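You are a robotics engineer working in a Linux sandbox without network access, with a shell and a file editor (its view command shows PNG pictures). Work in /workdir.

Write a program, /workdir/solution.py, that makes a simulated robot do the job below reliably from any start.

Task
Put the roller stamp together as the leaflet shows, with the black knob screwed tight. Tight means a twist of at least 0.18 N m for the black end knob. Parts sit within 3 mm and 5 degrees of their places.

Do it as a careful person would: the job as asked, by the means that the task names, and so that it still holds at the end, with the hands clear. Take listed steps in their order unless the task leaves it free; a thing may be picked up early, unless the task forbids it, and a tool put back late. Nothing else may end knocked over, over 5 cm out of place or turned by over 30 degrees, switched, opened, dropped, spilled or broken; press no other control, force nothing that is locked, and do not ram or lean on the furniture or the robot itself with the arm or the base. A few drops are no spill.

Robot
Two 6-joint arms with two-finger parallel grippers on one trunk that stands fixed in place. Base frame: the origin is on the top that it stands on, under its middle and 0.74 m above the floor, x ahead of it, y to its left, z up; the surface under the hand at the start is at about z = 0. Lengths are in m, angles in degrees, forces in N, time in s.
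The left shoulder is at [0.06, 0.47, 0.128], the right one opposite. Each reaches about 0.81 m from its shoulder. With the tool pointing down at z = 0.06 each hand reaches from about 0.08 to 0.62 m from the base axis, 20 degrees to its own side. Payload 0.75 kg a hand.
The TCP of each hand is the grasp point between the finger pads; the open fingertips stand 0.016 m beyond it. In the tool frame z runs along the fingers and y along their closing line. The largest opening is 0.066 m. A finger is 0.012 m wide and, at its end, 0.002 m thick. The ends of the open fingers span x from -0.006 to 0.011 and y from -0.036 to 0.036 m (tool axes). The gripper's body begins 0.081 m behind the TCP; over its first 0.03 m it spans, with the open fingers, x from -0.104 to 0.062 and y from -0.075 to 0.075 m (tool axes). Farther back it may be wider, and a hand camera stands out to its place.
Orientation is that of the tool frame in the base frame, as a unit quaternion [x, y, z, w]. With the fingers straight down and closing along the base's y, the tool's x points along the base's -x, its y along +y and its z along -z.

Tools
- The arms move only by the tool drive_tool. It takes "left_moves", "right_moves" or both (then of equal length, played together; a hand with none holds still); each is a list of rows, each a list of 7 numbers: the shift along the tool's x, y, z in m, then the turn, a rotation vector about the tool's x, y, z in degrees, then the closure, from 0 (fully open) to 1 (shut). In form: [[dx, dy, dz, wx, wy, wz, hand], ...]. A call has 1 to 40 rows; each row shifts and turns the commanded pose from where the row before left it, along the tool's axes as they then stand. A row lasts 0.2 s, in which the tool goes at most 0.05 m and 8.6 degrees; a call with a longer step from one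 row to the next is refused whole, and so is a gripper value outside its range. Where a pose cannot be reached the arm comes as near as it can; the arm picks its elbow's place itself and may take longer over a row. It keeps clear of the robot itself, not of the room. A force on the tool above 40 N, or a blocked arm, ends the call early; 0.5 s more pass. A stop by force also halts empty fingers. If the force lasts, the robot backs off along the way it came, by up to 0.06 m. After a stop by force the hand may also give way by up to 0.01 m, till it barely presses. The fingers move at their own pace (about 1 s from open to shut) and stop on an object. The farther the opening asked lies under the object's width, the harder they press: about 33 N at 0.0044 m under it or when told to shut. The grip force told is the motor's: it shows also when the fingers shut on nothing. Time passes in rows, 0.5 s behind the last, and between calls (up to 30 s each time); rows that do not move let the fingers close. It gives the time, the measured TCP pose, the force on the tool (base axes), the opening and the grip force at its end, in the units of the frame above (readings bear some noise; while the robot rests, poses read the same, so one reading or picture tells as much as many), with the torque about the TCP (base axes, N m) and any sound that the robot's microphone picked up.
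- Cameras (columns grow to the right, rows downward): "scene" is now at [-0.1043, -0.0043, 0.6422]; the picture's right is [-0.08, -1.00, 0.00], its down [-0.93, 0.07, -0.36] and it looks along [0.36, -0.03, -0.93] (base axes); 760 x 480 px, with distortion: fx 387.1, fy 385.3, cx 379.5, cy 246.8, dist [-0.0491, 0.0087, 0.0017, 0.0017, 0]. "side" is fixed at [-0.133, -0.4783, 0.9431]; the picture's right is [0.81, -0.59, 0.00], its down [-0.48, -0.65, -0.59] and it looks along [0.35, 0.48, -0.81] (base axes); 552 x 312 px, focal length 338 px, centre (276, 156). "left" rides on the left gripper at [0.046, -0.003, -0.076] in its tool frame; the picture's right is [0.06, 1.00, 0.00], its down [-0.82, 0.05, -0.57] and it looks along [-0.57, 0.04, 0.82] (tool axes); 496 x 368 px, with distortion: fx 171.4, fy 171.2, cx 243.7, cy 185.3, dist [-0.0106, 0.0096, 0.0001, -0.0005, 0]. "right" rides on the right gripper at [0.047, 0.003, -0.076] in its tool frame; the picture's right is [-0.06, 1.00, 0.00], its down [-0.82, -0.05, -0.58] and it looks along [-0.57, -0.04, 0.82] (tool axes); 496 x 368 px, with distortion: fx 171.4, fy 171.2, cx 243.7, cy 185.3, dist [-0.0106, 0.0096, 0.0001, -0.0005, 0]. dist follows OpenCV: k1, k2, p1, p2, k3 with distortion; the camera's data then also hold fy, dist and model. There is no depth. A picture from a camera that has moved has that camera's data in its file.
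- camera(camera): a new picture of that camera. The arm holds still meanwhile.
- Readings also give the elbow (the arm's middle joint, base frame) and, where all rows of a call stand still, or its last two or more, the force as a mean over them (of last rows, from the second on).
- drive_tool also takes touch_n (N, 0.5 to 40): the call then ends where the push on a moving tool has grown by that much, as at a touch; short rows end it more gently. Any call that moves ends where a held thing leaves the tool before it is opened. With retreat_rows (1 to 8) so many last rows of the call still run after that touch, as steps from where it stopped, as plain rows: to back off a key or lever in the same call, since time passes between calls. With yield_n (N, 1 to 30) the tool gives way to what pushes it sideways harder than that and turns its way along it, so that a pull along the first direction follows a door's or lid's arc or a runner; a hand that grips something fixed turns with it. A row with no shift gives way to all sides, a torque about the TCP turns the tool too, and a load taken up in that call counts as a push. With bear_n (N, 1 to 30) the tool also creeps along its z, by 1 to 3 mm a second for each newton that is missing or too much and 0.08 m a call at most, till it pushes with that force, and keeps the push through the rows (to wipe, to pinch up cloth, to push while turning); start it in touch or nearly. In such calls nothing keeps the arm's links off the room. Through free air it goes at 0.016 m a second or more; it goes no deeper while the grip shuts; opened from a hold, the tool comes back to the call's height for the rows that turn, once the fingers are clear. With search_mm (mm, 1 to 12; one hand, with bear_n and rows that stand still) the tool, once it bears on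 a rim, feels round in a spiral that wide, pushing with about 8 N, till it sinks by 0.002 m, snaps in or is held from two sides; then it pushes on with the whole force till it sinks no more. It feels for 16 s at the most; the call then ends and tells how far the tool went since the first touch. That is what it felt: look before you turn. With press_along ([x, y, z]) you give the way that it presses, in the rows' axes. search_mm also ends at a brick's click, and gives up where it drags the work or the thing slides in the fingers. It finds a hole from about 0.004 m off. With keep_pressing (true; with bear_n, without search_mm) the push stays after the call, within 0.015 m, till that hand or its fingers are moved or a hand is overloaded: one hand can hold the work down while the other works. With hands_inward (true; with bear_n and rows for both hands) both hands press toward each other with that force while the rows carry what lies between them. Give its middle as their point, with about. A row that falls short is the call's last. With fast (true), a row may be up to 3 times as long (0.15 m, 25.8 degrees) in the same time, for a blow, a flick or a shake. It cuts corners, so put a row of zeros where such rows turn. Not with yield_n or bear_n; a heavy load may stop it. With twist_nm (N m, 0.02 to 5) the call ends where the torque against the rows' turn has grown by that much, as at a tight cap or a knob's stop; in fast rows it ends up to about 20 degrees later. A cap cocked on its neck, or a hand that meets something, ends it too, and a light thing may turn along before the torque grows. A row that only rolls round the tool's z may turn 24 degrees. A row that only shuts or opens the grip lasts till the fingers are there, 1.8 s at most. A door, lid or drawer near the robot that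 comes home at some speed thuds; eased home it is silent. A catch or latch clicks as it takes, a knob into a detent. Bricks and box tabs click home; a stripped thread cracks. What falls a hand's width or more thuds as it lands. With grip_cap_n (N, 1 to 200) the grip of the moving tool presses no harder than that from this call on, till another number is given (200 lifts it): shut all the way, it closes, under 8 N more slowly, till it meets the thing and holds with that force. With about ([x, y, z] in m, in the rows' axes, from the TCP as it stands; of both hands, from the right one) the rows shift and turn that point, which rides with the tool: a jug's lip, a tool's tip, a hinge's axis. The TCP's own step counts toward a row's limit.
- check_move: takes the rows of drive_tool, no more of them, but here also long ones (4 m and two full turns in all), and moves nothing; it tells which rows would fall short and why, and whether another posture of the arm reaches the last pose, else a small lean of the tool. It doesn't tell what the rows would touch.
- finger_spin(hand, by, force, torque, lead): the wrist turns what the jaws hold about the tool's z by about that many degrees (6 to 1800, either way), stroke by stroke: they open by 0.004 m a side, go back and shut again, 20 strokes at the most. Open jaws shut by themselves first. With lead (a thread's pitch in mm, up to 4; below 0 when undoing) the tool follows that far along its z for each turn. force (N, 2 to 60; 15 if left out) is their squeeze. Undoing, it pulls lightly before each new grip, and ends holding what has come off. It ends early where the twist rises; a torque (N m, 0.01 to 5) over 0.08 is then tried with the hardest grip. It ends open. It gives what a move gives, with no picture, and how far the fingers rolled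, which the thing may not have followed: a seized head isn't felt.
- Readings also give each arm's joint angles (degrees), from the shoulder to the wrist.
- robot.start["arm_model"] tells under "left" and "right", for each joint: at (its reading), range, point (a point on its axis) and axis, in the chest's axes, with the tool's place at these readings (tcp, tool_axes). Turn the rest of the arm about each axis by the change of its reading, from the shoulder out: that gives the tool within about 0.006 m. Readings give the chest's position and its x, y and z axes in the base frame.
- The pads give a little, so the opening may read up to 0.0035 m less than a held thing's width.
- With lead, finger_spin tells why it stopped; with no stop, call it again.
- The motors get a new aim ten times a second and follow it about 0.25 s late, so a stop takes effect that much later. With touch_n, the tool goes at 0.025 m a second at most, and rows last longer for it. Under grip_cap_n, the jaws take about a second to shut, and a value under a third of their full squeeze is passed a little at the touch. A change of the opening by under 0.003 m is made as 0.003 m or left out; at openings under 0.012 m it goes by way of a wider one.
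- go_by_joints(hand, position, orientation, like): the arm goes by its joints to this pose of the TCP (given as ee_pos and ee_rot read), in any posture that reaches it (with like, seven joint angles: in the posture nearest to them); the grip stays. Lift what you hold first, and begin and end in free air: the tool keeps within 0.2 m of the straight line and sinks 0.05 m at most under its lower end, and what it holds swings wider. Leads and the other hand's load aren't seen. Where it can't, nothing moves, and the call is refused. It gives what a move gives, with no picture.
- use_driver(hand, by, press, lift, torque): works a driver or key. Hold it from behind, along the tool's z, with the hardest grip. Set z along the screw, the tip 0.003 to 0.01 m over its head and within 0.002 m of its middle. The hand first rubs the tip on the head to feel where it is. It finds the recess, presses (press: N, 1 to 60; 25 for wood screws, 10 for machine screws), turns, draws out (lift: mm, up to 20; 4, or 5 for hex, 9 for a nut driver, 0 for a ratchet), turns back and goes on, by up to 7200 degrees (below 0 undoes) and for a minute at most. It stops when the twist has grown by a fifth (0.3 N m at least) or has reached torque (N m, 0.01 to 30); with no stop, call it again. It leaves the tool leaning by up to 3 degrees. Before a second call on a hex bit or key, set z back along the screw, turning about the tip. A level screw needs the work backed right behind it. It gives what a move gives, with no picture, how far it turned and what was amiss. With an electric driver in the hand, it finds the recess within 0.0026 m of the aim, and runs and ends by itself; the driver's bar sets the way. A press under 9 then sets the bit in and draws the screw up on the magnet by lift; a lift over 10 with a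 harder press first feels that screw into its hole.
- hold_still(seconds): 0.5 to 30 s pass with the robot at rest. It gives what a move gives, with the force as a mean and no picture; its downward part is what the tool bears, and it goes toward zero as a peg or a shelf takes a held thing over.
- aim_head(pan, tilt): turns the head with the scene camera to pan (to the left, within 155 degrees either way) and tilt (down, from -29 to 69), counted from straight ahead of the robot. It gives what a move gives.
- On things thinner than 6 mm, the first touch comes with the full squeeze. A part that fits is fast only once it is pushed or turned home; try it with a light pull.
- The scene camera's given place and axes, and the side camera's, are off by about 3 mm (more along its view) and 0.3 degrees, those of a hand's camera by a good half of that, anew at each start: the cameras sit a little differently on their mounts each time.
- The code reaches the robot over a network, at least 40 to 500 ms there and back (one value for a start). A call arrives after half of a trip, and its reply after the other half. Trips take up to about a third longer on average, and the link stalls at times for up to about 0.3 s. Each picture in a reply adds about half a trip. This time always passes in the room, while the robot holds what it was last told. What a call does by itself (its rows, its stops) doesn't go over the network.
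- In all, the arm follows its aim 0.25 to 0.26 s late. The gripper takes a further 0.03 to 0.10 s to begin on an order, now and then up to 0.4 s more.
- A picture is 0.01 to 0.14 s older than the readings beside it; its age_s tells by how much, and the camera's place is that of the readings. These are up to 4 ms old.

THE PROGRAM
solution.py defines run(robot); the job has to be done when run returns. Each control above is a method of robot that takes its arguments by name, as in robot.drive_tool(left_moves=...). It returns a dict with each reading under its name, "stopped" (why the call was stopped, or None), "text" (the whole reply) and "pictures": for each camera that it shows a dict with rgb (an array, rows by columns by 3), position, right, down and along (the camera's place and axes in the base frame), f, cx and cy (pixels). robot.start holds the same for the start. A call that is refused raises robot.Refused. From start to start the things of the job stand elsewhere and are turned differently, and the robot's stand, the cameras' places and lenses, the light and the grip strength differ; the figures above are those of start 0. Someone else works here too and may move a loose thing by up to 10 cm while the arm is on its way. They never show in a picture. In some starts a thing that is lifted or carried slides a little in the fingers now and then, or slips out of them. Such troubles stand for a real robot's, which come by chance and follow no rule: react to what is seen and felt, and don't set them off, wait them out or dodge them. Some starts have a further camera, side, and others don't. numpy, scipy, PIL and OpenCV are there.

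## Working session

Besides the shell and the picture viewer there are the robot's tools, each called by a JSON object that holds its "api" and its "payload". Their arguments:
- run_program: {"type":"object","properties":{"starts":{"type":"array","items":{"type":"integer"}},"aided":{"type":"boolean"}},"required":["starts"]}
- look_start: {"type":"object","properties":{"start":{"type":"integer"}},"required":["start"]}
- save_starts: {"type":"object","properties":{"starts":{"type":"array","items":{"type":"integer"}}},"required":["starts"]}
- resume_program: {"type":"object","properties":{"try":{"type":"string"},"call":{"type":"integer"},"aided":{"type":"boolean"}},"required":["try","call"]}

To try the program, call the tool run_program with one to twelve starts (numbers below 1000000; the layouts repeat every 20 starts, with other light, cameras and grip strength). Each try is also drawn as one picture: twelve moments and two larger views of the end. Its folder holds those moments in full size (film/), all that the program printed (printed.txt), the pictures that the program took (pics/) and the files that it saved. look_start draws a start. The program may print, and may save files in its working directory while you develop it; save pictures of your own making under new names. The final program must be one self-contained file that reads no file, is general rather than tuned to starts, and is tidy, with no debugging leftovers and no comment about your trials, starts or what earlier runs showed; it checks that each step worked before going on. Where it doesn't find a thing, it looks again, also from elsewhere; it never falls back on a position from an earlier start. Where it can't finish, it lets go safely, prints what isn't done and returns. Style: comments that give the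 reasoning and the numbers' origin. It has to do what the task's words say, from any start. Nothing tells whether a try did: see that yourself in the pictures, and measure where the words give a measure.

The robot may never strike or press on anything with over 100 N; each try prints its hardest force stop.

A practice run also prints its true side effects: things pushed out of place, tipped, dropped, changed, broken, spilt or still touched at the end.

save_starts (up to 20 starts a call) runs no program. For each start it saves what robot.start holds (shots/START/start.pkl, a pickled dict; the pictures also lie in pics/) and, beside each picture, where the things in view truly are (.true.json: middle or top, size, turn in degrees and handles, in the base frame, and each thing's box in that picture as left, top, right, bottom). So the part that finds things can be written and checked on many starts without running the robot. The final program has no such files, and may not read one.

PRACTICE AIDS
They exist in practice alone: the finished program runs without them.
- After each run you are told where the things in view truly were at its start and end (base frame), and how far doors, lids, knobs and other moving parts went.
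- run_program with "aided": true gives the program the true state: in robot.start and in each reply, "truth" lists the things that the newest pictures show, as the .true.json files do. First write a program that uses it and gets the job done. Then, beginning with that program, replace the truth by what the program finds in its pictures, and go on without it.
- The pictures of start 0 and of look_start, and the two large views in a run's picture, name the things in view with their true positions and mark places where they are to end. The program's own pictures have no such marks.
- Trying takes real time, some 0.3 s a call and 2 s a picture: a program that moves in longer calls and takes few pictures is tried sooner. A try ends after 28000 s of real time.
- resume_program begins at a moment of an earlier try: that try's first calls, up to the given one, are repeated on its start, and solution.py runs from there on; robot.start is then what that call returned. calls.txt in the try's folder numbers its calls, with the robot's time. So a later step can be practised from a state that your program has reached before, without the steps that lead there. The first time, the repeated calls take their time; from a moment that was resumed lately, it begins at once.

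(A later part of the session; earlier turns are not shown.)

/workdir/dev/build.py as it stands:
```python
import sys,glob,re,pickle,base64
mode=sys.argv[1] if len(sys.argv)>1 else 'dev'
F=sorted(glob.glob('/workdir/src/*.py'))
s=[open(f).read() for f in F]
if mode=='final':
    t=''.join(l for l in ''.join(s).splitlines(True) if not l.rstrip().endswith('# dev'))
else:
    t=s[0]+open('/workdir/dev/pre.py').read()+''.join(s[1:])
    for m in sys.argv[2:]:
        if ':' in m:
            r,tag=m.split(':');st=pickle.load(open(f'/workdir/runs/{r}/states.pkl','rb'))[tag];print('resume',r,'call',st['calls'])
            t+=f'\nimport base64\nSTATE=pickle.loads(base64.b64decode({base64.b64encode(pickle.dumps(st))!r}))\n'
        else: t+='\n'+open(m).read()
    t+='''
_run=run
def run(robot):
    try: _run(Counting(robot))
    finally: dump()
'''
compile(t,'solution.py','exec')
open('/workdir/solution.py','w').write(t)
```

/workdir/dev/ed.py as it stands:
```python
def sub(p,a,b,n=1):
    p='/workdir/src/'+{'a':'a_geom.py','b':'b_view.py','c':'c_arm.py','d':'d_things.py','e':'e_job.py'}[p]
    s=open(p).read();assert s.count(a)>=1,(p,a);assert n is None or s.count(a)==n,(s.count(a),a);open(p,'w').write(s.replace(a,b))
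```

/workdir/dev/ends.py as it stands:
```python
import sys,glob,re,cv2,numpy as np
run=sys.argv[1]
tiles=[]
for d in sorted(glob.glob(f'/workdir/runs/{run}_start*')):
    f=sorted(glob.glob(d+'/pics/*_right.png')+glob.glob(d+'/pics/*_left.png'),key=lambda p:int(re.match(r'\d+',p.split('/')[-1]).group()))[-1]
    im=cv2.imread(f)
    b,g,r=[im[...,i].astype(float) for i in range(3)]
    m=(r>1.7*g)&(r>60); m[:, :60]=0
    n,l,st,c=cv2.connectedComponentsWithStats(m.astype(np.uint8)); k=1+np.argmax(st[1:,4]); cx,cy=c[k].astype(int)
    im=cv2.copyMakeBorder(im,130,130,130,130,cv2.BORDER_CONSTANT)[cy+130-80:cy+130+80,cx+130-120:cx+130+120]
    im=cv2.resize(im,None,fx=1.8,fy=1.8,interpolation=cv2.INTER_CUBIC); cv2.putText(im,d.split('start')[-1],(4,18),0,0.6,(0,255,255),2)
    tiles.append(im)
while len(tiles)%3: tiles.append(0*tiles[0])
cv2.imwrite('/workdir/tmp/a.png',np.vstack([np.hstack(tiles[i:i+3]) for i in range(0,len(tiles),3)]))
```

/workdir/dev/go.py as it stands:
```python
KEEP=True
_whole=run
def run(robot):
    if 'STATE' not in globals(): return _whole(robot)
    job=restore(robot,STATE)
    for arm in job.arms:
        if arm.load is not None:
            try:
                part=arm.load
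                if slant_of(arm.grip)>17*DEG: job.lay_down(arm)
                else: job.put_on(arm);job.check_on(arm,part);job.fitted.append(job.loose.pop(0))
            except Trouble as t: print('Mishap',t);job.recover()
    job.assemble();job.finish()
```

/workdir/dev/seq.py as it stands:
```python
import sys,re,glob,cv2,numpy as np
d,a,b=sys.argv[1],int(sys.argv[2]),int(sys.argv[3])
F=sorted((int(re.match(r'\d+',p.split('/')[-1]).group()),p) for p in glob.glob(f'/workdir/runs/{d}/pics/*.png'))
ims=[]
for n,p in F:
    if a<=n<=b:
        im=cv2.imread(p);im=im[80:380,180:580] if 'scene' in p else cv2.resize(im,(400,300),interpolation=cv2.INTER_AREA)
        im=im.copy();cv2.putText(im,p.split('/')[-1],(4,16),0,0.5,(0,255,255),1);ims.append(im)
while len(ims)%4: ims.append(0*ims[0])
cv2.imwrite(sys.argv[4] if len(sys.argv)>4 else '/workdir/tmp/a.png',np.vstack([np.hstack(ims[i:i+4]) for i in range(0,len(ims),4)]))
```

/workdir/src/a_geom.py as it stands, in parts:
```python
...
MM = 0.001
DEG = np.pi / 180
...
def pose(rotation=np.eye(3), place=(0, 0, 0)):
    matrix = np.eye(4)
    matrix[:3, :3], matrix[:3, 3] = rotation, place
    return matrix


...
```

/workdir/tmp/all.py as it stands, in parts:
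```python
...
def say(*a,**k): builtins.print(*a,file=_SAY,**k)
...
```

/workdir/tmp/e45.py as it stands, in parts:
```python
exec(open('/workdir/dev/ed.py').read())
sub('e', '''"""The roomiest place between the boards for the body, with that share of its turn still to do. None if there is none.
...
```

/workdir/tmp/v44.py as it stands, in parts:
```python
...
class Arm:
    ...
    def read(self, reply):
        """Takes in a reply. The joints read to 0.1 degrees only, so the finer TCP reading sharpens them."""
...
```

View /workdir/tmp/a.png

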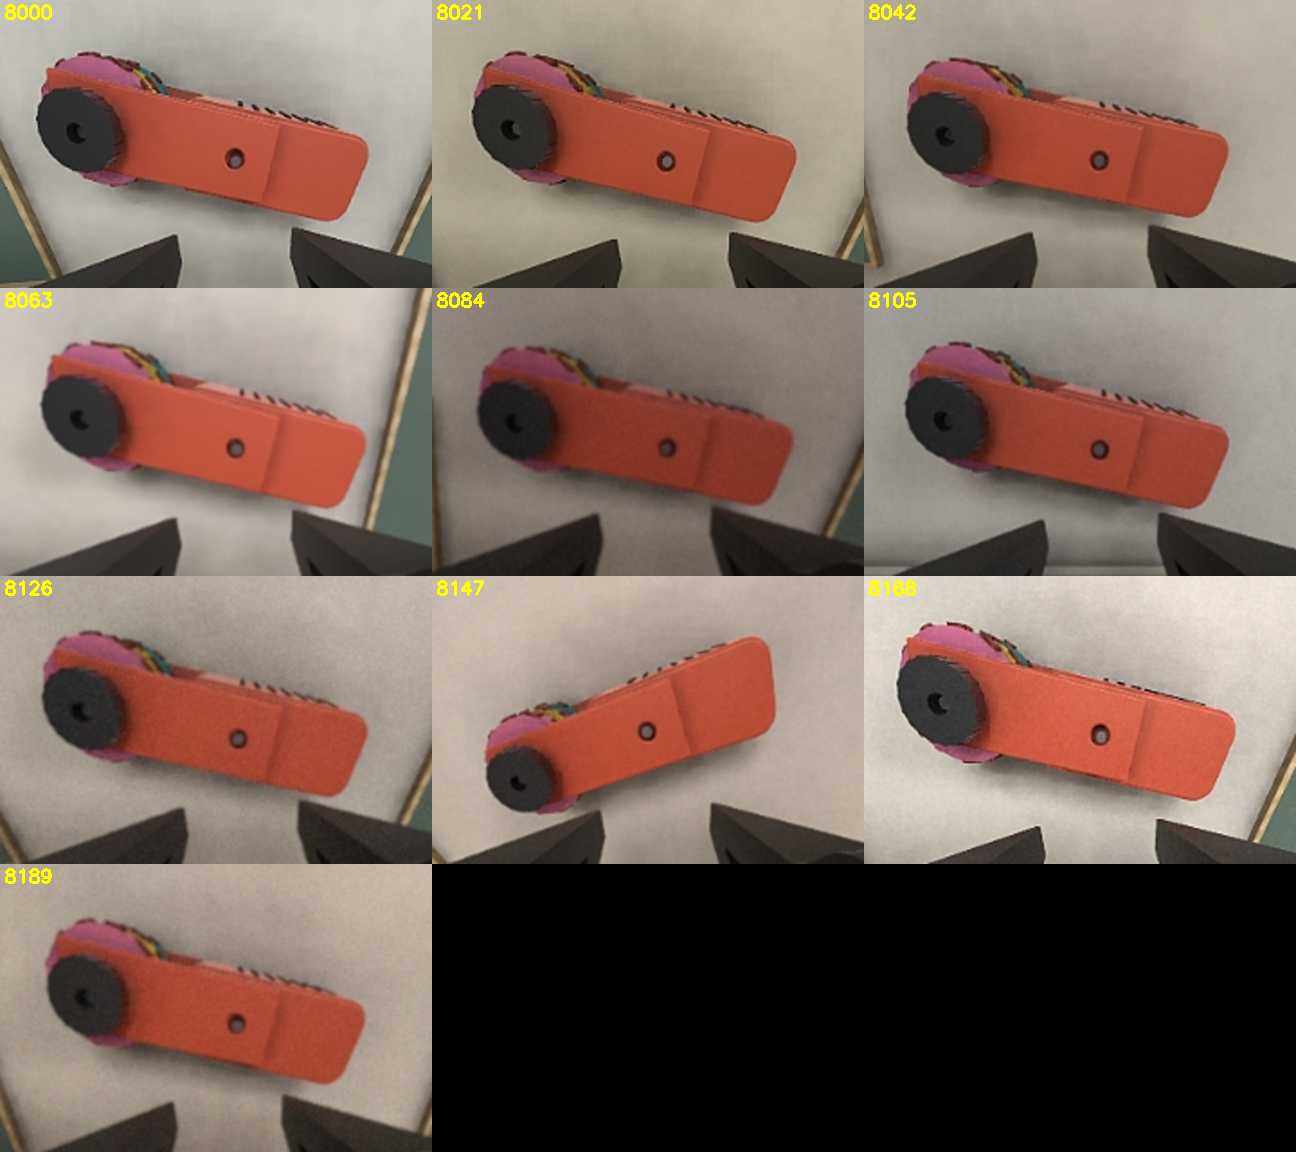

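{"api": "run_program", "payload": {"starts": [9010,9031,9052,9073,9094,9115,9136,9157,9178,9199]}}

```text
start 9010: the program ran to its end; ended at 933 s after 681 calls; force stops 0; side effects: none; picture: runs/054_start9010/film.png
truly, at the start (base frame, m): roller stamp body middle [0.175, -0.02, 0.036], turned -40.0 degrees; teal dot wheel middle [0.124, 0.286, 0.015], turned 22.0 degrees; white spacer middle [0.228, -0.285, 0.013], turned -26.0 degrees; yellow star wheel middle [0.272, 0.223, 0.015], turned -100.0 degrees; white spacer middle [0.155, -0.329, 0.013], turned 112.0 degrees; pink heart wheel middle [0.266, 0.145, 0.013], turned 53.0 degrees; side plate middle [0.265, -0.172, 0.02], turned 58.0 degrees; black end knob middle [0.13, -0.213, 0.017], turned 33.0 degrees; wheel board middle [0.216, 0.232, 0.005], turned -77.0 degrees; spacer board middle [0.213, -0.224, 0.009], turned -71.0 degrees
truly, at the end (base frame, m): roller stamp body middle [0.216, 0.021, 0.036], turned -99.0 degrees; teal dot wheel middle [0.209, -0.027, 0.01], turned 118.0 degrees; white spacer middle [0.209, -0.027, 0.02], turned 33.0 degrees; yellow star wheel middle [0.209, -0.026, 0.03], turned 59.0 degrees; white spacer middle [0.209, -0.027, 0.04], turned -25.0 degrees; pink heart wheel middle [0.208, -0.027, 0.05], turned -133.0 degrees; side plate middle [0.213, 0.001, 0.059], turned -98.0 degrees; black end knob middle [0.209, -0.026, 0.07], turned -104.0 degrees; wheel board middle [0.216, 0.233, 0.005], turned -77.0 degrees; spacer board middle [0.212, -0.219, 0.009], turned -70.0 degrees
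Done: the stamp is together, and the knob took 0.28 N m.

start 9031: the program ran to its end; ended at 957 s after 702 calls; force stops 0; side effects: none; picture: runs/054_start9031/film.png
truly, at the start (base frame, m): roller stamp body middle [0.262, 0.017, 0.036], turned -8.0 degrees; teal dot wheel middle [0.357, 0.204, 0.012], turned 170.0 degrees; white spacer middle [0.35, -0.217, 0.011], turned 44.0 degrees; yellow star wheel middle [0.307, 0.306, 0.015], turned 160.0 degrees; white spacer middle [0.209, -0.269, 0.013], turned -79.0 degrees; pink heart wheel middle [0.253, 0.221, 0.015], turned 97.0 degrees; side plate middle [0.281, -0.203, 0.017], turned 79.0 degrees; black end knob middle [0.284, -0.333, 0.017], turned 148.0 degrees; spacer board middle [0.262, -0.254, 0.009], turned -79.0 degrees; wheel board middle [0.247, 0.283, 0.005], turned -77.0 degrees; roller stamp leaflet middle [0.507, -0.041, 0.133], turned -91.0 degrees
truly, at the end (base frame, m): roller stamp body middle [0.221, 0.01, 0.036], turned -98.0 degrees; teal dot wheel middle [0.214, -0.038, 0.01], turned -73.0 degrees; white spacer middle [0.214, -0.038, 0.04], turned 18.0 degrees; yellow star wheel middle [0.215, -0.037, 0.03], turned -120.0 degrees; white spacer middle [0.214, -0.038, 0.02], turned -58.0 degrees; pink heart wheel middle [0.215, -0.037, 0.05], turned -137.0 degrees; side plate middle [0.219, -0.009, 0.059], turned -98.0 degrees; black end knob middle [0.214, -0.038, 0.07], turned 17.0 degrees; wheel board middle [0.247, 0.283, 0.005], turned -77.0 degrees; spacer board middle [0.263, -0.248, 0.009], turned -79.0 degrees
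Done: the stamp is together, and the knob took 0.28 N m.

start 9052: the program ran to its end; ended at 911 s after 653 calls; force stops 0; side effects: none; picture: runs/054_start9052/film.png
truly, at the start (base frame, m): roller stamp body middle [0.137, -0.062, 0.036], turned -148.0 degrees; teal dot wheel middle [0.177, 0.174, 0.015], turned 130.0 degrees; white spacer middle [0.173, -0.288, 0.013], turned 61.0 degrees; yellow star wheel middle [0.26, 0.334, 0.015], turned -97.0 degrees; white spacer middle [0.203, -0.194, 0.013], turned -78.0 degrees; pink heart wheel middle [0.127, 0.3, 0.015], turned 129.0 degrees; side plate middle [0.246, -0.177, 0.012], turned -116.0 degrees; black end knob middle [0.154, -0.208, 0.017], turned -54.0 degrees; wheel board middle [0.219, 0.268, 0.005], turned -79.0 degrees; spacer board middle [0.238, -0.225, 0.009], turned -88.0 degrees
truly, at the end (base frame, m): roller stamp body middle [0.218, 0.022, 0.036], turned -100.0 degrees; teal dot wheel middle [0.21, -0.025, 0.01], turned -106.0 degrees; white spacer middle [0.21, -0.026, 0.02], turned -87.0 degrees; yellow star wheel middle [0.209, -0.026, 0.03], turned -25.0 degrees; white spacer middle [0.209, -0.026, 0.04], turned 21.0 degrees; pink heart wheel middle [0.209, -0.026, 0.05], turned 118.0 degrees; side plate middle [0.214, 0.002, 0.059], turned 81.0 degrees; black end knob middle [0.21, -0.025, 0.07], turned 137.0 degrees; wheel board middle [0.22, 0.272, 0.005], turned -77.0 degrees; spacer board middle [0.241, -0.225, 0.009], turned -87.0 degrees
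Done: the stamp is together, and the knob took 0.27 N m.

start 9073: the program ran to its end; ended at 784 s after 592 calls; force stops 0; side effects: none; picture: runs/054_start9073/film.png
truly, at the start (base frame, m): roller stamp body middle [0.205, -0.043, 0.036], turned 87.0 degrees; teal dot wheel middle [0.299, 0.145, 0.015], turned 29.0 degrees; white spacer middle [0.173, -0.286, 0.013], turned 33.0 degrees; yellow star wheel middle [0.347, 0.262, 0.013], turned 2.0 degrees; white spacer middle [0.301, -0.362, 0.013], turned 128.0 degrees; pink heart wheel middle [0.194, 0.147, 0.015], turned 66.0 degrees; side plate middle [0.29, -0.24, 0.019], turned -25.0 degrees; black end knob middle [0.247, -0.337, 0.017], turned 96.0 degrees; spacer board middle [0.251, -0.281, 0.009], turned -84.0 degrees; wheel board middle [0.237, 0.197, 0.005], turned -100.0 degrees; roller stamp leaflet middle [0.472, -0.158, 0.133], turned -91.0 degrees
truly, at the end (base frame, m): roller stamp body middle [0.22, 0.016, 0.036], turned -100.0 degrees; teal dot wheel middle [0.211, -0.032, 0.01], turned -172.0 degrees; white spacer middle [0.211, -0.032, 0.02], turned -153.0 degrees; yellow star wheel middle [0.211, -0.032, 0.03], turned 93.0 degrees; white spacer middle [0.211, -0.032, 0.04], turned 94.0 degrees; pink heart wheel middle [0.212, -0.032, 0.05], turned -171.0 degrees; side plate middle [0.216, -0.003, 0.059], turned -100.0 degrees; black end knob middle [0.211, -0.032, 0.07], turned 149.0 degrees; spacer board middle [0.251, -0.281, 0.009], turned -84.0 degrees; roller stamp leaflet middle [0.472, -0.158, 0.133], turned -91.0 degrees; wheel board middle [0.244, 0.203, 0.005], turned -99.0 degrees
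Done: the stamp is together, and the knob took 0.31 N m.

start 9094: the program ran to its end; ended at 1242 s after 725 calls; force stops 0; side effects: none; picture: runs/054_start9094/film.png
truly, at the start (base frame, m): roller stamp body middle [0.173, 0.008, 0.036], turned -71.0 degrees; teal dot wheel middle [0.168, 0.155, 0.015], turned 126.0 degrees; white spacer middle [0.097, -0.306, 0.013], turned 97.0 degrees; yellow star wheel middle [0.112, 0.268, 0.015], turned 64.0 degrees; white spacer middle [0.178, -0.152, 0.011], turned -141.0 degrees; pink heart wheel middle [0.07, 0.188, 0.015], turned -3.0 degrees; side plate middle [0.268, -0.261, 0.01], turned 170.0 degrees; black end knob middle [0.18, -0.254, 0.017], turned -177.0 degrees; spacer board middle [0.169, -0.246, 0.009], turned -92.0 degrees; wheel board middle [0.153, 0.197, 0.005], turned -80.0 degrees
truly, at the end (base frame, m): roller stamp body middle [0.216, 0.015, 0.036], turned -102.0 degrees; teal dot wheel middle [0.207, -0.033, 0.01], turned -66.0 degrees; white spacer middle [0.207, -0.032, 0.02], turned -37.0 degrees; yellow star wheel middle [0.207, -0.032, 0.03], turned -82.0 degrees; white spacer middle [0.207, -0.032, 0.04], turned -147.0 degrees; pink heart wheel middle [0.206, -0.032, 0.05], turned 120.0 degrees; side plate middle [0.213, -0.004, 0.059], turned 78.0 degrees; black end knob middle [0.207, -0.032, 0.07], turned -128.0 degrees; spacer board middle [0.169, -0.246, 0.009], turned -92.0 degrees; wheel board middle [0.152, 0.196, 0.005], turned -80.0 degrees
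Done: the stamp is together, and the knob took 0.29 N m.

start 9115: the program ran to its end; ended at 895 s after 638 calls; force stops 0; side effects: none; picture: runs/054_start9115/film.png
truly, at the start (base frame, m): roller stamp body middle [0.236, 0.054, 0.036], turned 51.0 degrees; teal dot wheel middle [0.282, 0.215, 0.015], turned 77.0 degrees; white spacer middle [0.132, -0.156, 0.013], turned -121.0 degrees; yellow star wheel middle [0.183, 0.381, 0.015], turned -79.0 degrees; white spacer middle [0.196, -0.203, 0.013], turned -140.0 degrees; pink heart wheel middle [0.136, 0.284, 0.015], turned -21.0 degrees; side plate middle [0.313, -0.174, 0.016], turned -12.0 degrees; black end knob middle [0.203, -0.11, 0.017], turned 64.0 degrees; roller stamp leaflet middle [0.472, -0.087, 0.133], turned -90.0 degrees; spacer board middle [0.231, -0.15, 0.009], turned -60.0 degrees; wheel board middle [0.222, 0.308, 0.005], turned -96.0 degrees
truly, at the end (base frame, m): roller stamp body middle [0.191, 0.034, 0.036], turned -99.0 degrees; teal dot wheel middle [0.183, -0.013, 0.01], turned 158.0 degrees; white spacer middle [0.183, -0.013, 0.04], turned -72.0 degrees; yellow star wheel middle [0.183, -0.013, 0.03], turned -144.0 degrees; white spacer middle [0.183, -0.012, 0.02], turned -126.0 degrees; pink heart wheel middle [0.183, -0.013, 0.05], turned -40.0 degrees; side plate middle [0.187, 0.015, 0.059], turned -99.0 degrees; black end knob middle [0.183, -0.013, 0.07], turned 65.0 degrees; wheel board middle [0.222, 0.308, 0.005], turned -96.0 degrees; spacer board middle [0.231, -0.15, 0.009], turned -60.0 degrees; roller stamp leaflet middle [0.472, -0.087, 0.133], turned -90.0 degrees
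Mishap: the left hand was stopped: it fell short.
Mishap: the left hand was stopped: it fell short.
Done: the stamp is together, and the knob took 0.26 N m.

start 9136: the program ran to its end; ended at 888 s after 634 calls; force stops 0; side effects: none; picture: runs/054_start9136/film.png
truly, at the start (base frame, m): roller stamp body middle [0.27, 0.058, 0.036], turned 51.0 degrees; teal dot wheel middle [0.183, 0.258, 0.015], turned -18.0 degrees; white spacer middle [0.235, -0.18, 0.013], turned -163.0 degrees; yellow star wheel middle [0.271, 0.327, 0.015], turned 145.0 degrees; white spacer middle [0.164, -0.263, 0.012], turned -27.0 degrees; pink heart wheel middle [0.195, 0.342, 0.015], turned 82.0 degrees; side plate middle [0.337, -0.193, 0.014], turned -144.0 degrees; black end knob middle [0.272, -0.093, 0.012], turned -25.0 degrees; roller stamp leaflet middle [0.53, 0.022, 0.133], turned -91.0 degrees; spacer board middle [0.238, -0.192, 0.009], turned -112.0 degrees; wheel board middle [0.268, 0.317, 0.005], turned -94.0 degrees
truly, at the end (base frame, m): roller stamp body middle [0.21, 0.018, 0.036], turned -101.0 degrees; teal dot wheel middle [0.201, -0.029, 0.01], turned 88.0 degrees; white spacer middle [0.201, -0.029, 0.02], turned -155.0 degrees; yellow star wheel middle [0.201, -0.03, 0.03], turned -124.0 degrees; white spacer middle [0.202, -0.03, 0.04], turned -163.0 degrees; pink heart wheel middle [0.201, -0.03, 0.05], turned 55.0 degrees; side plate middle [0.206, -0.002, 0.059], turned -101.0 degrees; black end knob middle [0.201, -0.03, 0.07], turned -36.0 degrees; wheel board middle [0.267, 0.317, 0.005], turned -94.0 degrees; spacer board middle [0.236, -0.191, 0.009], turned -112.0 degrees
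Done: the stamp is together, and the knob took 0.27 N m.

start 9157: the program ran to its end; ended at 1066 s after 737 calls; force stops 0; side effects: none; picture: runs/054_start9157/film.png
truly, at the start (base frame, m): roller stamp body middle [0.177, -0.089, 0.036], turned -141.0 degrees; teal dot wheel middle [0.235, 0.106, 0.015], turned -105.0 degrees; white spacer middle [0.212, -0.235, 0.013], turned -91.0 degrees; yellow star wheel middle [0.129, 0.089, 0.012], turned -101.0 degrees; white spacer middle [0.222, -0.296, 0.013], turned -12.0 degrees; pink heart wheel middle [0.13, 0.203, 0.015], turned -141.0 degrees; side plate middle [0.22, -0.224, 0.02], turned -68.0 degrees; black end knob middle [0.285, -0.346, 0.017], turned -111.0 degrees; spacer board middle [0.223, -0.285, 0.009], turned -91.0 degrees; roller stamp leaflet middle [0.459, -0.049, 0.133], turned -90.0 degrees; wheel board middle [0.205, 0.19, 0.005], turned -90.0 degrees
truly, at the end (base frame, m): roller stamp body middle [0.214, -0.008, 0.036], turned -100.0 degrees; teal dot wheel middle [0.206, -0.055, 0.01], turned 83.0 degrees; yellow star wheel middle [0.206, -0.055, 0.03], turned 83.0 degrees; white spacer middle [0.206, -0.056, 0.02], turned 157.0 degrees; pink heart wheel middle [0.206, -0.056, 0.05], turned -2.0 degrees; side plate middle [0.211, -0.027, 0.059], turned -99.0 degrees; black end knob middle [0.206, -0.056, 0.07], turned -132.0 degrees; spacer board middle [0.229, -0.284, 0.009], turned -91.0 degrees; wheel board middle [0.205, 0.19, 0.005], turned -90.0 degrees; roller stamp leaflet middle [0.459, -0.049, 0.133], turned -90.0 degrees
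Looking for something in the way: the second spacer isn't to be found.
Done: the stamp is together, and the knob took 0.27 N m.

start 9178: the program ran to its end; ended at 1133 s after 680 calls; force stops 0; side effects: none; picture: runs/054_start9178/film.png
truly, at the start (base frame, m): roller stamp body middle [0.246, -0.038, 0.036], turned -99.0 degrees; teal dot wheel middle [0.239, 0.334, 0.015], turned 41.0 degrees; white spacer middle [0.212, -0.248, 0.013], turned -176.0 degrees; yellow star wheel middle [0.372, 0.317, 0.012], turned 45.0 degrees; white spacer middle [0.364, -0.326, 0.004], turned 7.0 degrees; pink heart wheel middle [0.33, 0.213, 0.015], turned -130.0 degrees; side plate middle [0.284, -0.194, 0.01], turned 49.0 degrees; black end knob middle [0.201, -0.299, 0.017], turned -102.0 degrees; spacer board middle [0.237, -0.286, 0.009], turned -100.0 degrees; wheel board middle [0.261, 0.261, 0.005], turned -99.0 degrees
truly, at the end (base frame, m): roller stamp body middle [0.214, 0.013, 0.036], turned -98.0 degrees; teal dot wheel middle [0.208, -0.035, 0.01], turned 109.0 degrees; white spacer middle [0.207, -0.035, 0.02], turned -159.0 degrees; yellow star wheel middle [0.207, -0.035, 0.03], turned 119.0 degrees; white spacer middle [0.207, -0.035, 0.04], turned 88.0 degrees; pink heart wheel middle [0.208, -0.035, 0.05], turned -26.0 degrees; side plate middle [0.212, -0.007, 0.059], turned 81.0 degrees; black end knob middle [0.207, -0.034, 0.07], turned -130.0 degrees; spacer board middle [0.237, -0.286, 0.009], turned -100.0 degrees; wheel board middle [0.262, 0.264, 0.005], turned -98.0 degrees
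Done: the stamp is together, and the knob took 0.26 N m.

start 9199: the program ran to its end; ended at 919 s after 634 calls; force stops 0; side effects: none; picture: runs/054_start9199/film.png
truly, at the start (base frame, m): roller stamp body middle [0.17, 0.05, 0.036], turned 167.0 degrees; teal dot wheel middle [0.243, 0.225, 0.015], turned 85.0 degrees; white spacer middle [0.314, -0.258, 0.01], turned 168.0 degrees; yellow star wheel middle [0.232, 0.333, 0.015], turned 43.0 degrees; white spacer middle [0.135, -0.192, 0.013], turned -60.0 degrees; pink heart wheel middle [0.147, 0.299, 0.015], turned 121.0 degrees; side plate middle [0.257, -0.106, 0.015], turned -63.0 degrees; black end knob middle [0.121, -0.283, 0.011], turned -149.0 degrees; spacer board middle [0.204, -0.183, 0.009], turned -79.0 degrees; wheel board middle [0.205, 0.248, 0.005], turned -87.0 degrees
truly, at the end (base frame, m): roller stamp body middle [0.221, 0.023, 0.036], turned -100.0 degrees; teal dot wheel middle [0.213, -0.025, 0.01], turned -177.0 degrees; white spacer middle [0.213, -0.025, 0.04], turned 98.0 degrees; yellow star wheel middle [0.213, -0.025, 0.03], turned -86.0 degrees; white spacer middle [0.214, -0.025, 0.02], turned -33.0 degrees; pink heart wheel middle [0.213, -0.025, 0.05], turned 121.0 degrees; side plate middle [0.218, 0.003, 0.059], turned -99.0 degrees; black end knob middle [0.213, -0.025, 0.07], turned 58.0 degrees; wheel board middle [0.202, 0.252, 0.005], turned -86.0 degrees; spacer board middle [0.204, -0.183, 0.009], turned -79.0 degrees
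Mishap: the right hand was stopped: it fell short.
Mishap: the right hand was stopped: it fell short.
Mishap: the right hand was stopped: it fell short.
Done: the stamp is together, and the knob took 0.27 N m.
```

```bash
cd /workdir && cmp solution.py tmp/final_051.py && echo same && python dev/ends.py 054; for s in 9115 9199 9157; do echo == $s; cat runs/054_start$s/printed.txt; echo; done; sed -n 1,5p runs/054_start9199/calls.txt; grep -v "drive_tool$\|camera$\|aim_head$" runs/054_start9199/calls.txt | head; ls runs/054_start9199/pics | grep scene | grep png | tr '\n' ' '; echo; ls runs/054_start9115/pics | grep scene | grep png | tr '\n' ' '; echo; ls runs/054_start9157/pics | grep scene | grep png | tr '\n' ' '
```

```text
same
== 9115
Mishap: the left hand was stopped: it fell short.
Mishap: the left hand was stopped: it fell short.
Done: the stamp is together, and the knob took 0.26 N m.

== 9199
Mishap: the right hand was stopped: it fell short.
Mishap: the right hand was stopped: it fell short.
Mishap: the right hand was stopped: it fell short.
Done: the stamp is together, and the knob took 0.27 N m.

== 9157
Looking for something in the way: the second spacer isn't to be found.
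Done: the stamp is together, and the knob took 0.27 N m.

1 1.2 s drive_tool
2 2.7 s drive_tool
3 3.9 s aim_head
4 4.0 s camera
5 8.1 s drive_tool
000_scene.png 004_scene.png 437_scene.png 454_scene.png 468_scene.png 
000_scene.png 005_scene.png 230_scene.png 250_scene.png 
000_scene.png 004_scene.png 289_scene.png 388_scene.png 
```

View /workdir/tmp/a.png

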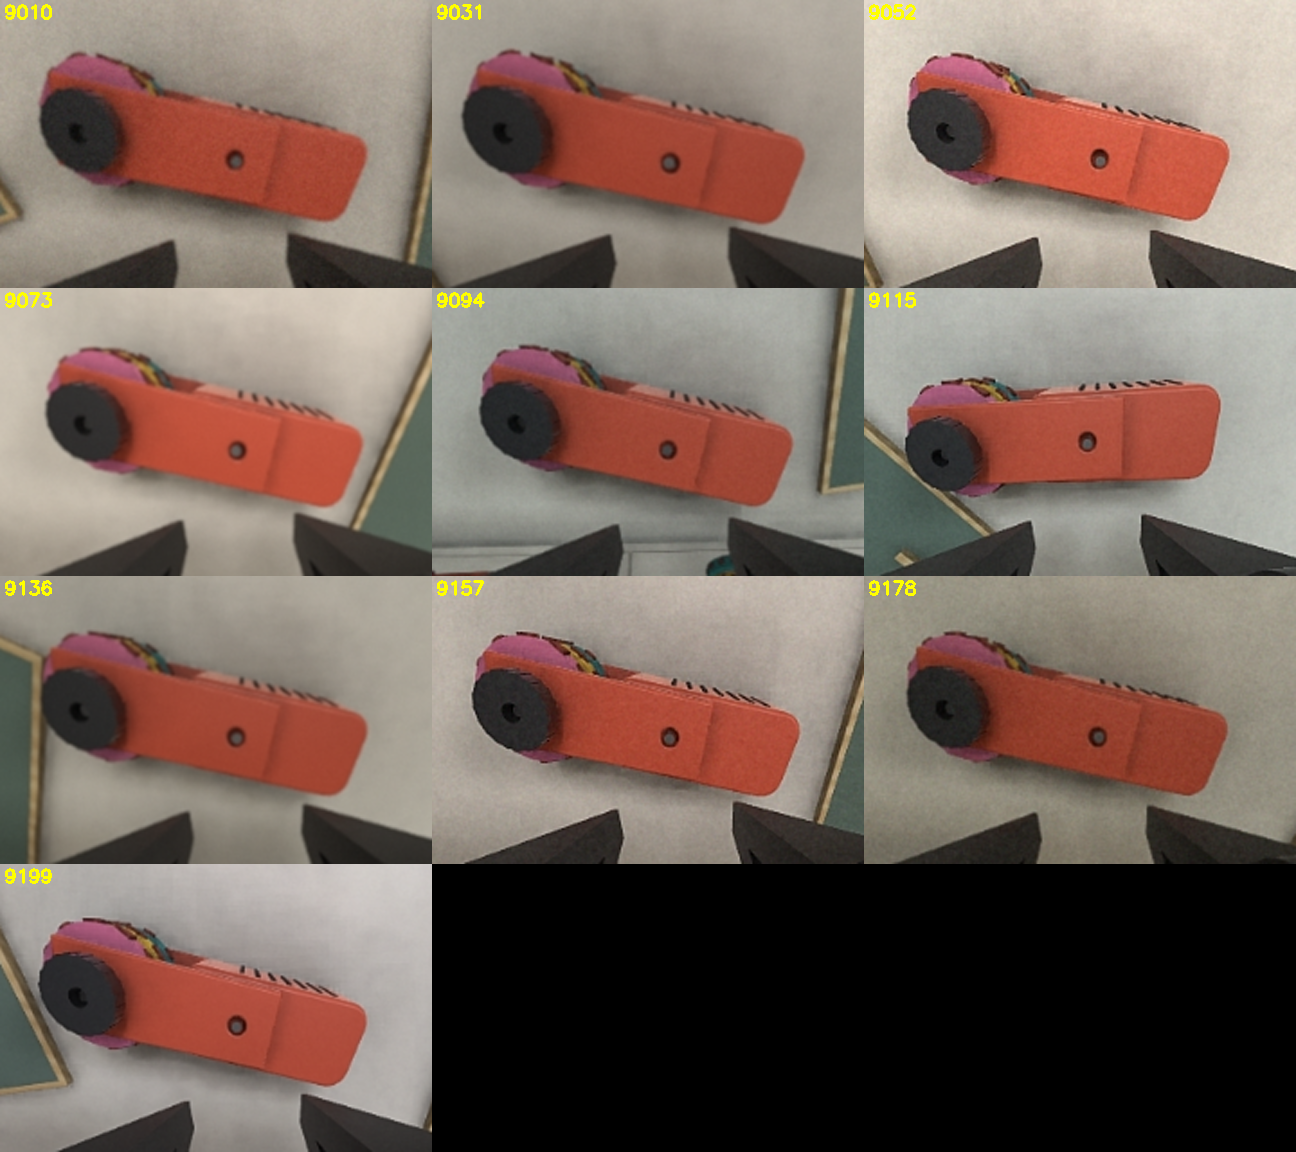

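```bash
cd /workdir && python dev/seq.py 054_start9199 415 490 tmp/a.png; python dev/seq.py 054_start9115 210 275 tmp/b.png; ls runs/054_start9199/pics | grep png | awk -F_ '$1>410 && $1<490' | tr '\n' ' '; cat runs/054_start9199/pics/437_scene.json | head -30; cat dev/replay.py | head -60
```

```text
411_right.png 415_right.png 418_right.png 423_right.png 425_right.png 437_scene.png 440_right.png 442_right.png 454_scene.png 457_right.png 459_right.png 468_scene.png 471_right.png 473_right.png 477_right.png 479_right.png 481_right.png 485_right.png {"position": [-0.1007, -0.0, 0.6448], "right": [0.0, -1.0, 0.0], "down": [-0.9141, 0.0, -0.4056], "along": [0.4056, 0.0, -0.9141], "f": 324.8, "cx": 379.5, "cy": 246.8, "fy": 323.3, "dist": [-0.0491, 0.0087, 0.0017, 0.0017, 0], "model": "radial", "age_s": 0.036}"""Offline replay of the calibration from a run's pictures."""
import sys,json,glob,re,pickle,cv2,numpy as np,importlib.util,os
from PIL import Image
def module(path):
    sp=importlib.util.spec_from_file_location('S',path);S=importlib.util.module_from_spec(sp);sp.loader.exec_module(S);return S
def load(p):
    j=json.load(open(p.replace('.png','.json')));j['rgb']=np.array(Image.open(p).convert('RGB'));return j
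def pics(run):
    return sorted((int(re.match(r'\d+',os.path.basename(p)).group()),os.path.basename(p).split('_')[1][:-4],p) for p in glob.glob(f'/workdir/runs/{run}/pics/*.png'))
class Mock:
    Refused=RuntimeError
    def __init__(s,start): s.start=start
    def camera(s,camera): return {'pictures':{camera:s.pic}}
def view_of(S,arm,p,width=0.066):
    pic=load(p);arm.robot.pic=pic
    goal=S.View(pic).pose@S.inv(arm.told_mount)
    o,g,og=arm.offset,arm.sag,getattr(arm,"origin",None);arm.offset=arm.sag=np.zeros(6);arm.origin=np.eye(4)
    j=arm.solve(goal,margin=-0.3);arm.offset,arm.sag,arm.origin=o,g,og
    arm.joints=j;arm.width=width
    return arm.look()
def calibrate(S,job,arm,files,show=False):
    own=job.arms.index(arm);sightings=[];miss=None;log=[]
    for p in files:
        view=view_of(S,arm,p)
        rough=len(sightings)<3
        spread=np.repeat((20*S.MM,4*S.DEG) if rough else (5*S.MM,S.DEG),3)
        reaches=(25,18,12,8,5,3,2,1.5) if rough else (8,5,3,2,1.5)
        for index in [own] if rough else [0,1]:
            fit=S.Fit([view],S.BOARD_SHAPE,arm.boards[index],spread,reaches)
            if show: print(os.path.basename(p),index,round(fit.score,2),fit.count,(S.gap(arm.boards[index],fit.pose)/np.repeat([S.MM,S.DEG],3)).round(1))
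            if fit.score>S.SURE and fit.count>25:
                points,across,_,offsets,strength=S.match_edges(view,S.BOARD_SHAPE,fit.pose,1.5)
                good=np.flatnonzero((strength>0.25)&(np.abs(offsets)<0.7))[::2]
                normals=S.unit(across[good])@view.pose[:3,:3]
                sightings.append((view.joints,index,S.apply(S.inv(fit.pose),points[good]),normals))
                log.append((p,index,fit.pose,view))
        if sightings:
            miss=arm.calibrate(sightings,job.boards)
            if show: print('    off',(arm.offset/S.DEG).round(1),'sag',(arm.sag/S.DEG).round(1),'miss',round(miss/S.DEG,3))
    return sightings,miss,log
def setup(S,run,start):
    P=pics(run);robot=Mock(start);job=S.Job(robot)
    sc=[p for n,c,p in P if c=='scene' and n>0]
    view=S.View(load(sc[0]));job.boards=job.left.boards=job.right.boards=S.find_boards(view)
    H=[(n,c,p) for n,c,p in P if c!='scene' and n>0]
    i=next(i for i,h in enumerate(H) if h[1]=='right')
    return job,P,[h[2] for h in H[:i]],[h[2] for h in H[i:i+9] if h[1]=='right']
```

View /workdir/tmp/a.png

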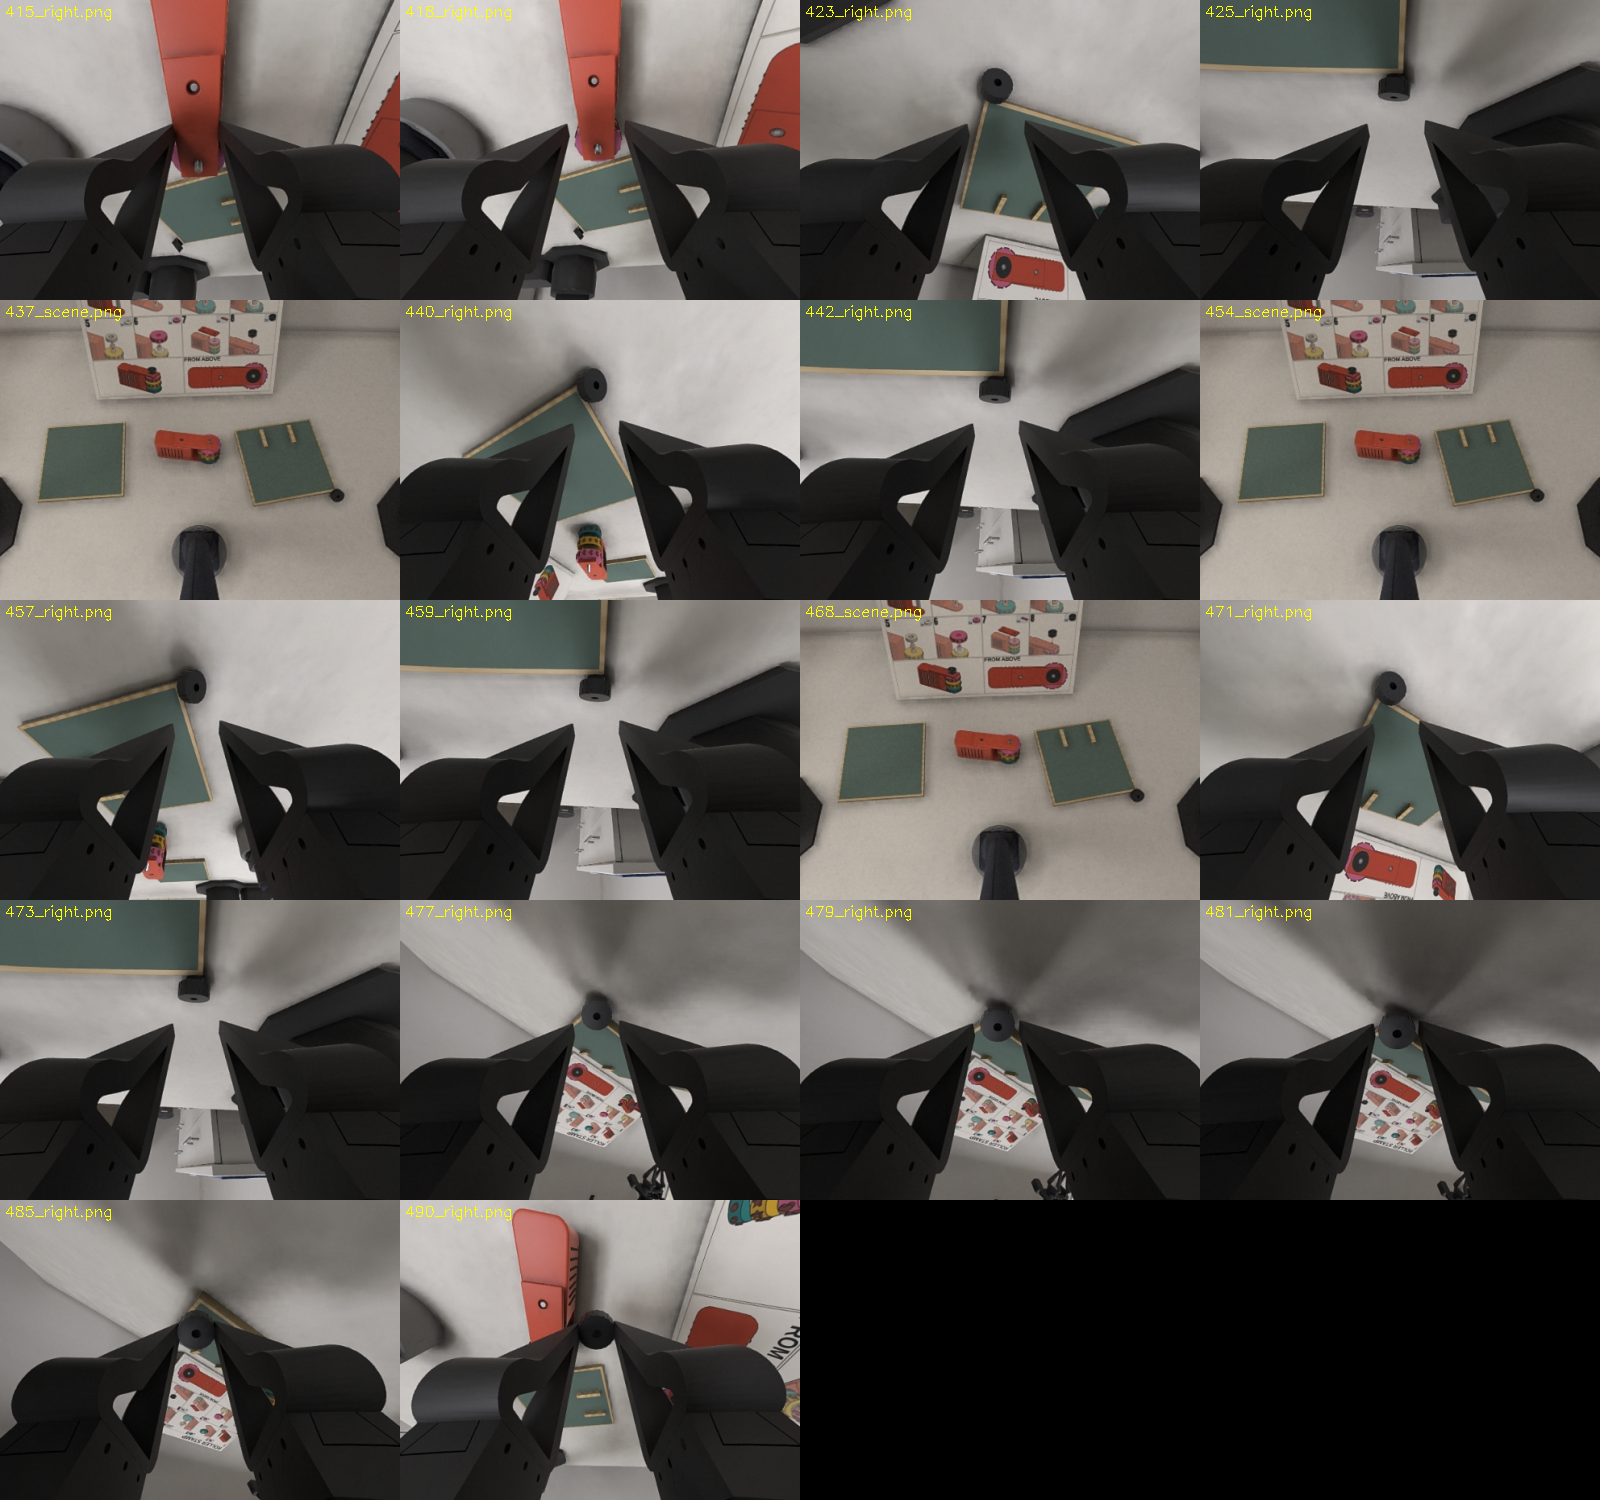

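View /workdir/tmp/b.png

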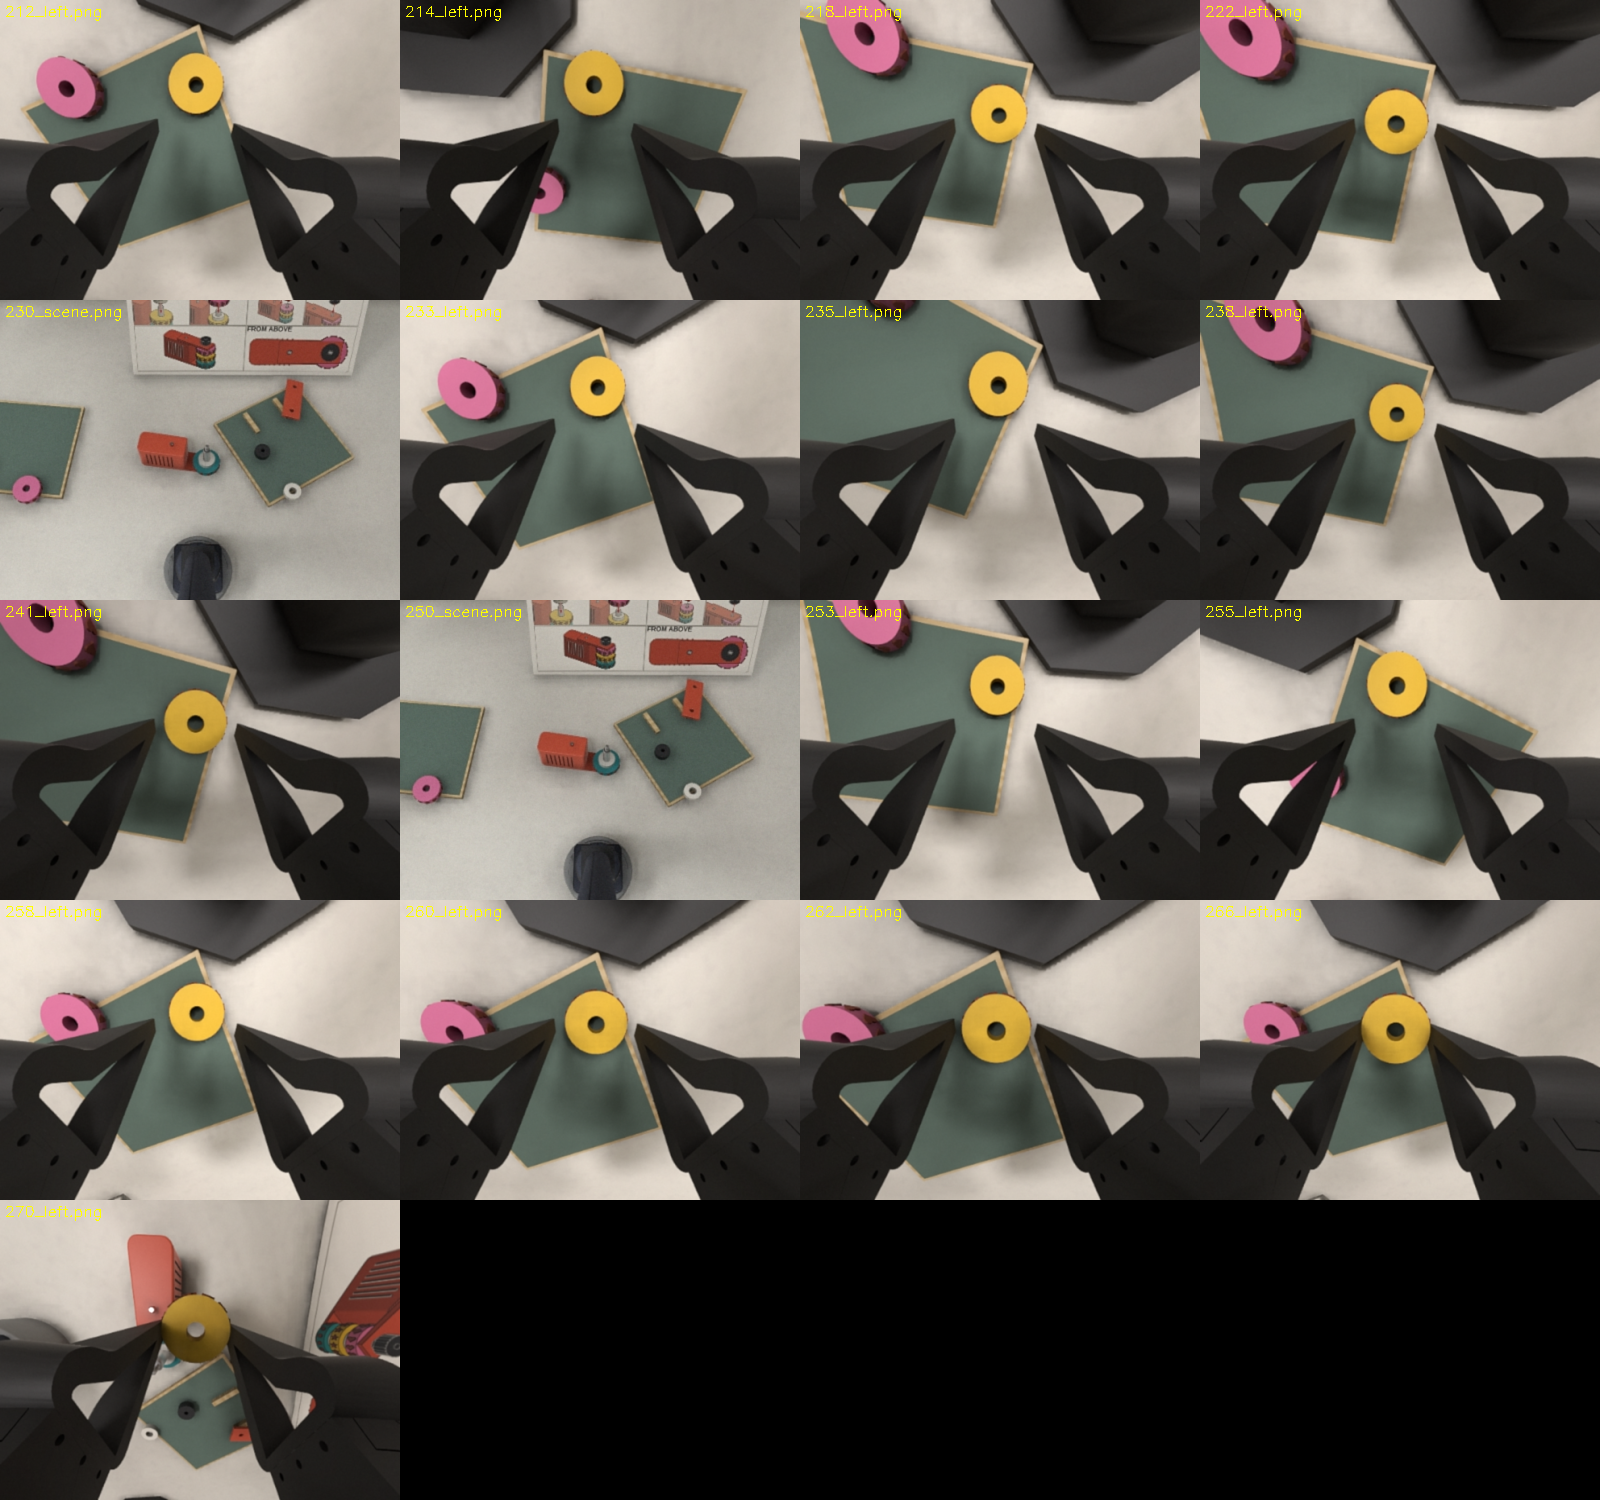

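```bash
cd /workdir && grep -n "fell short" -B6 -A3 src/c_arm.py; cat dev/short.py | head -30; grep -h -i "out of reach" runs/*/say.txt | cut -c1-420 | tail -20
```

```text
127-    def drive(self, rows, **options):
128-        """Sends rows of six numbers, with the present closure. Tells why they ended early, if they did."""
129-        rows = [[float(value) for value in (*row, self.closure)] for row in rows]
130-        for first in range(0, len(rows), 40):
131-            self.read(self.robot.drive_tool(**{self.side + "_moves": rows[first:first + 40]}, **options))
132-            if self.reply["stopped"] or "out of reach" in self.reply["text"]:
133:                return self.reply["stopped"] or "it fell short"
134-        return None
135-
136-    def path(self, first, goal, stride):
KEEP=True
def run(robot):
    job=Job(robot);job.survey()
    for arm in job.arms: job.calibrate(arm)
    mark(job,'calibrated')
    for _ in range(2):
        try: job.step();break
        except Trouble as t: print('Mishap',t);job.recover()
    job.finish()
```

```bash
cd /workdir && cat > tmp/e46.py <<'EOF'
exec(open('/workdir/dev/ed.py').read())
sub('c', '''                return self.reply["stopped"] or "it fell short"
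''', '''                say("   SHORT", self.side, self.joints / DEG, self.pose[:3, 3] / MM, len(rows), self.reply["text"][:700])  # dev
                return self.reply["stopped"] or "it fell short"
''')
EOF
python tmp/e46.py && python dev/build.py dev dev/go.py
```

```text
(no output)
```

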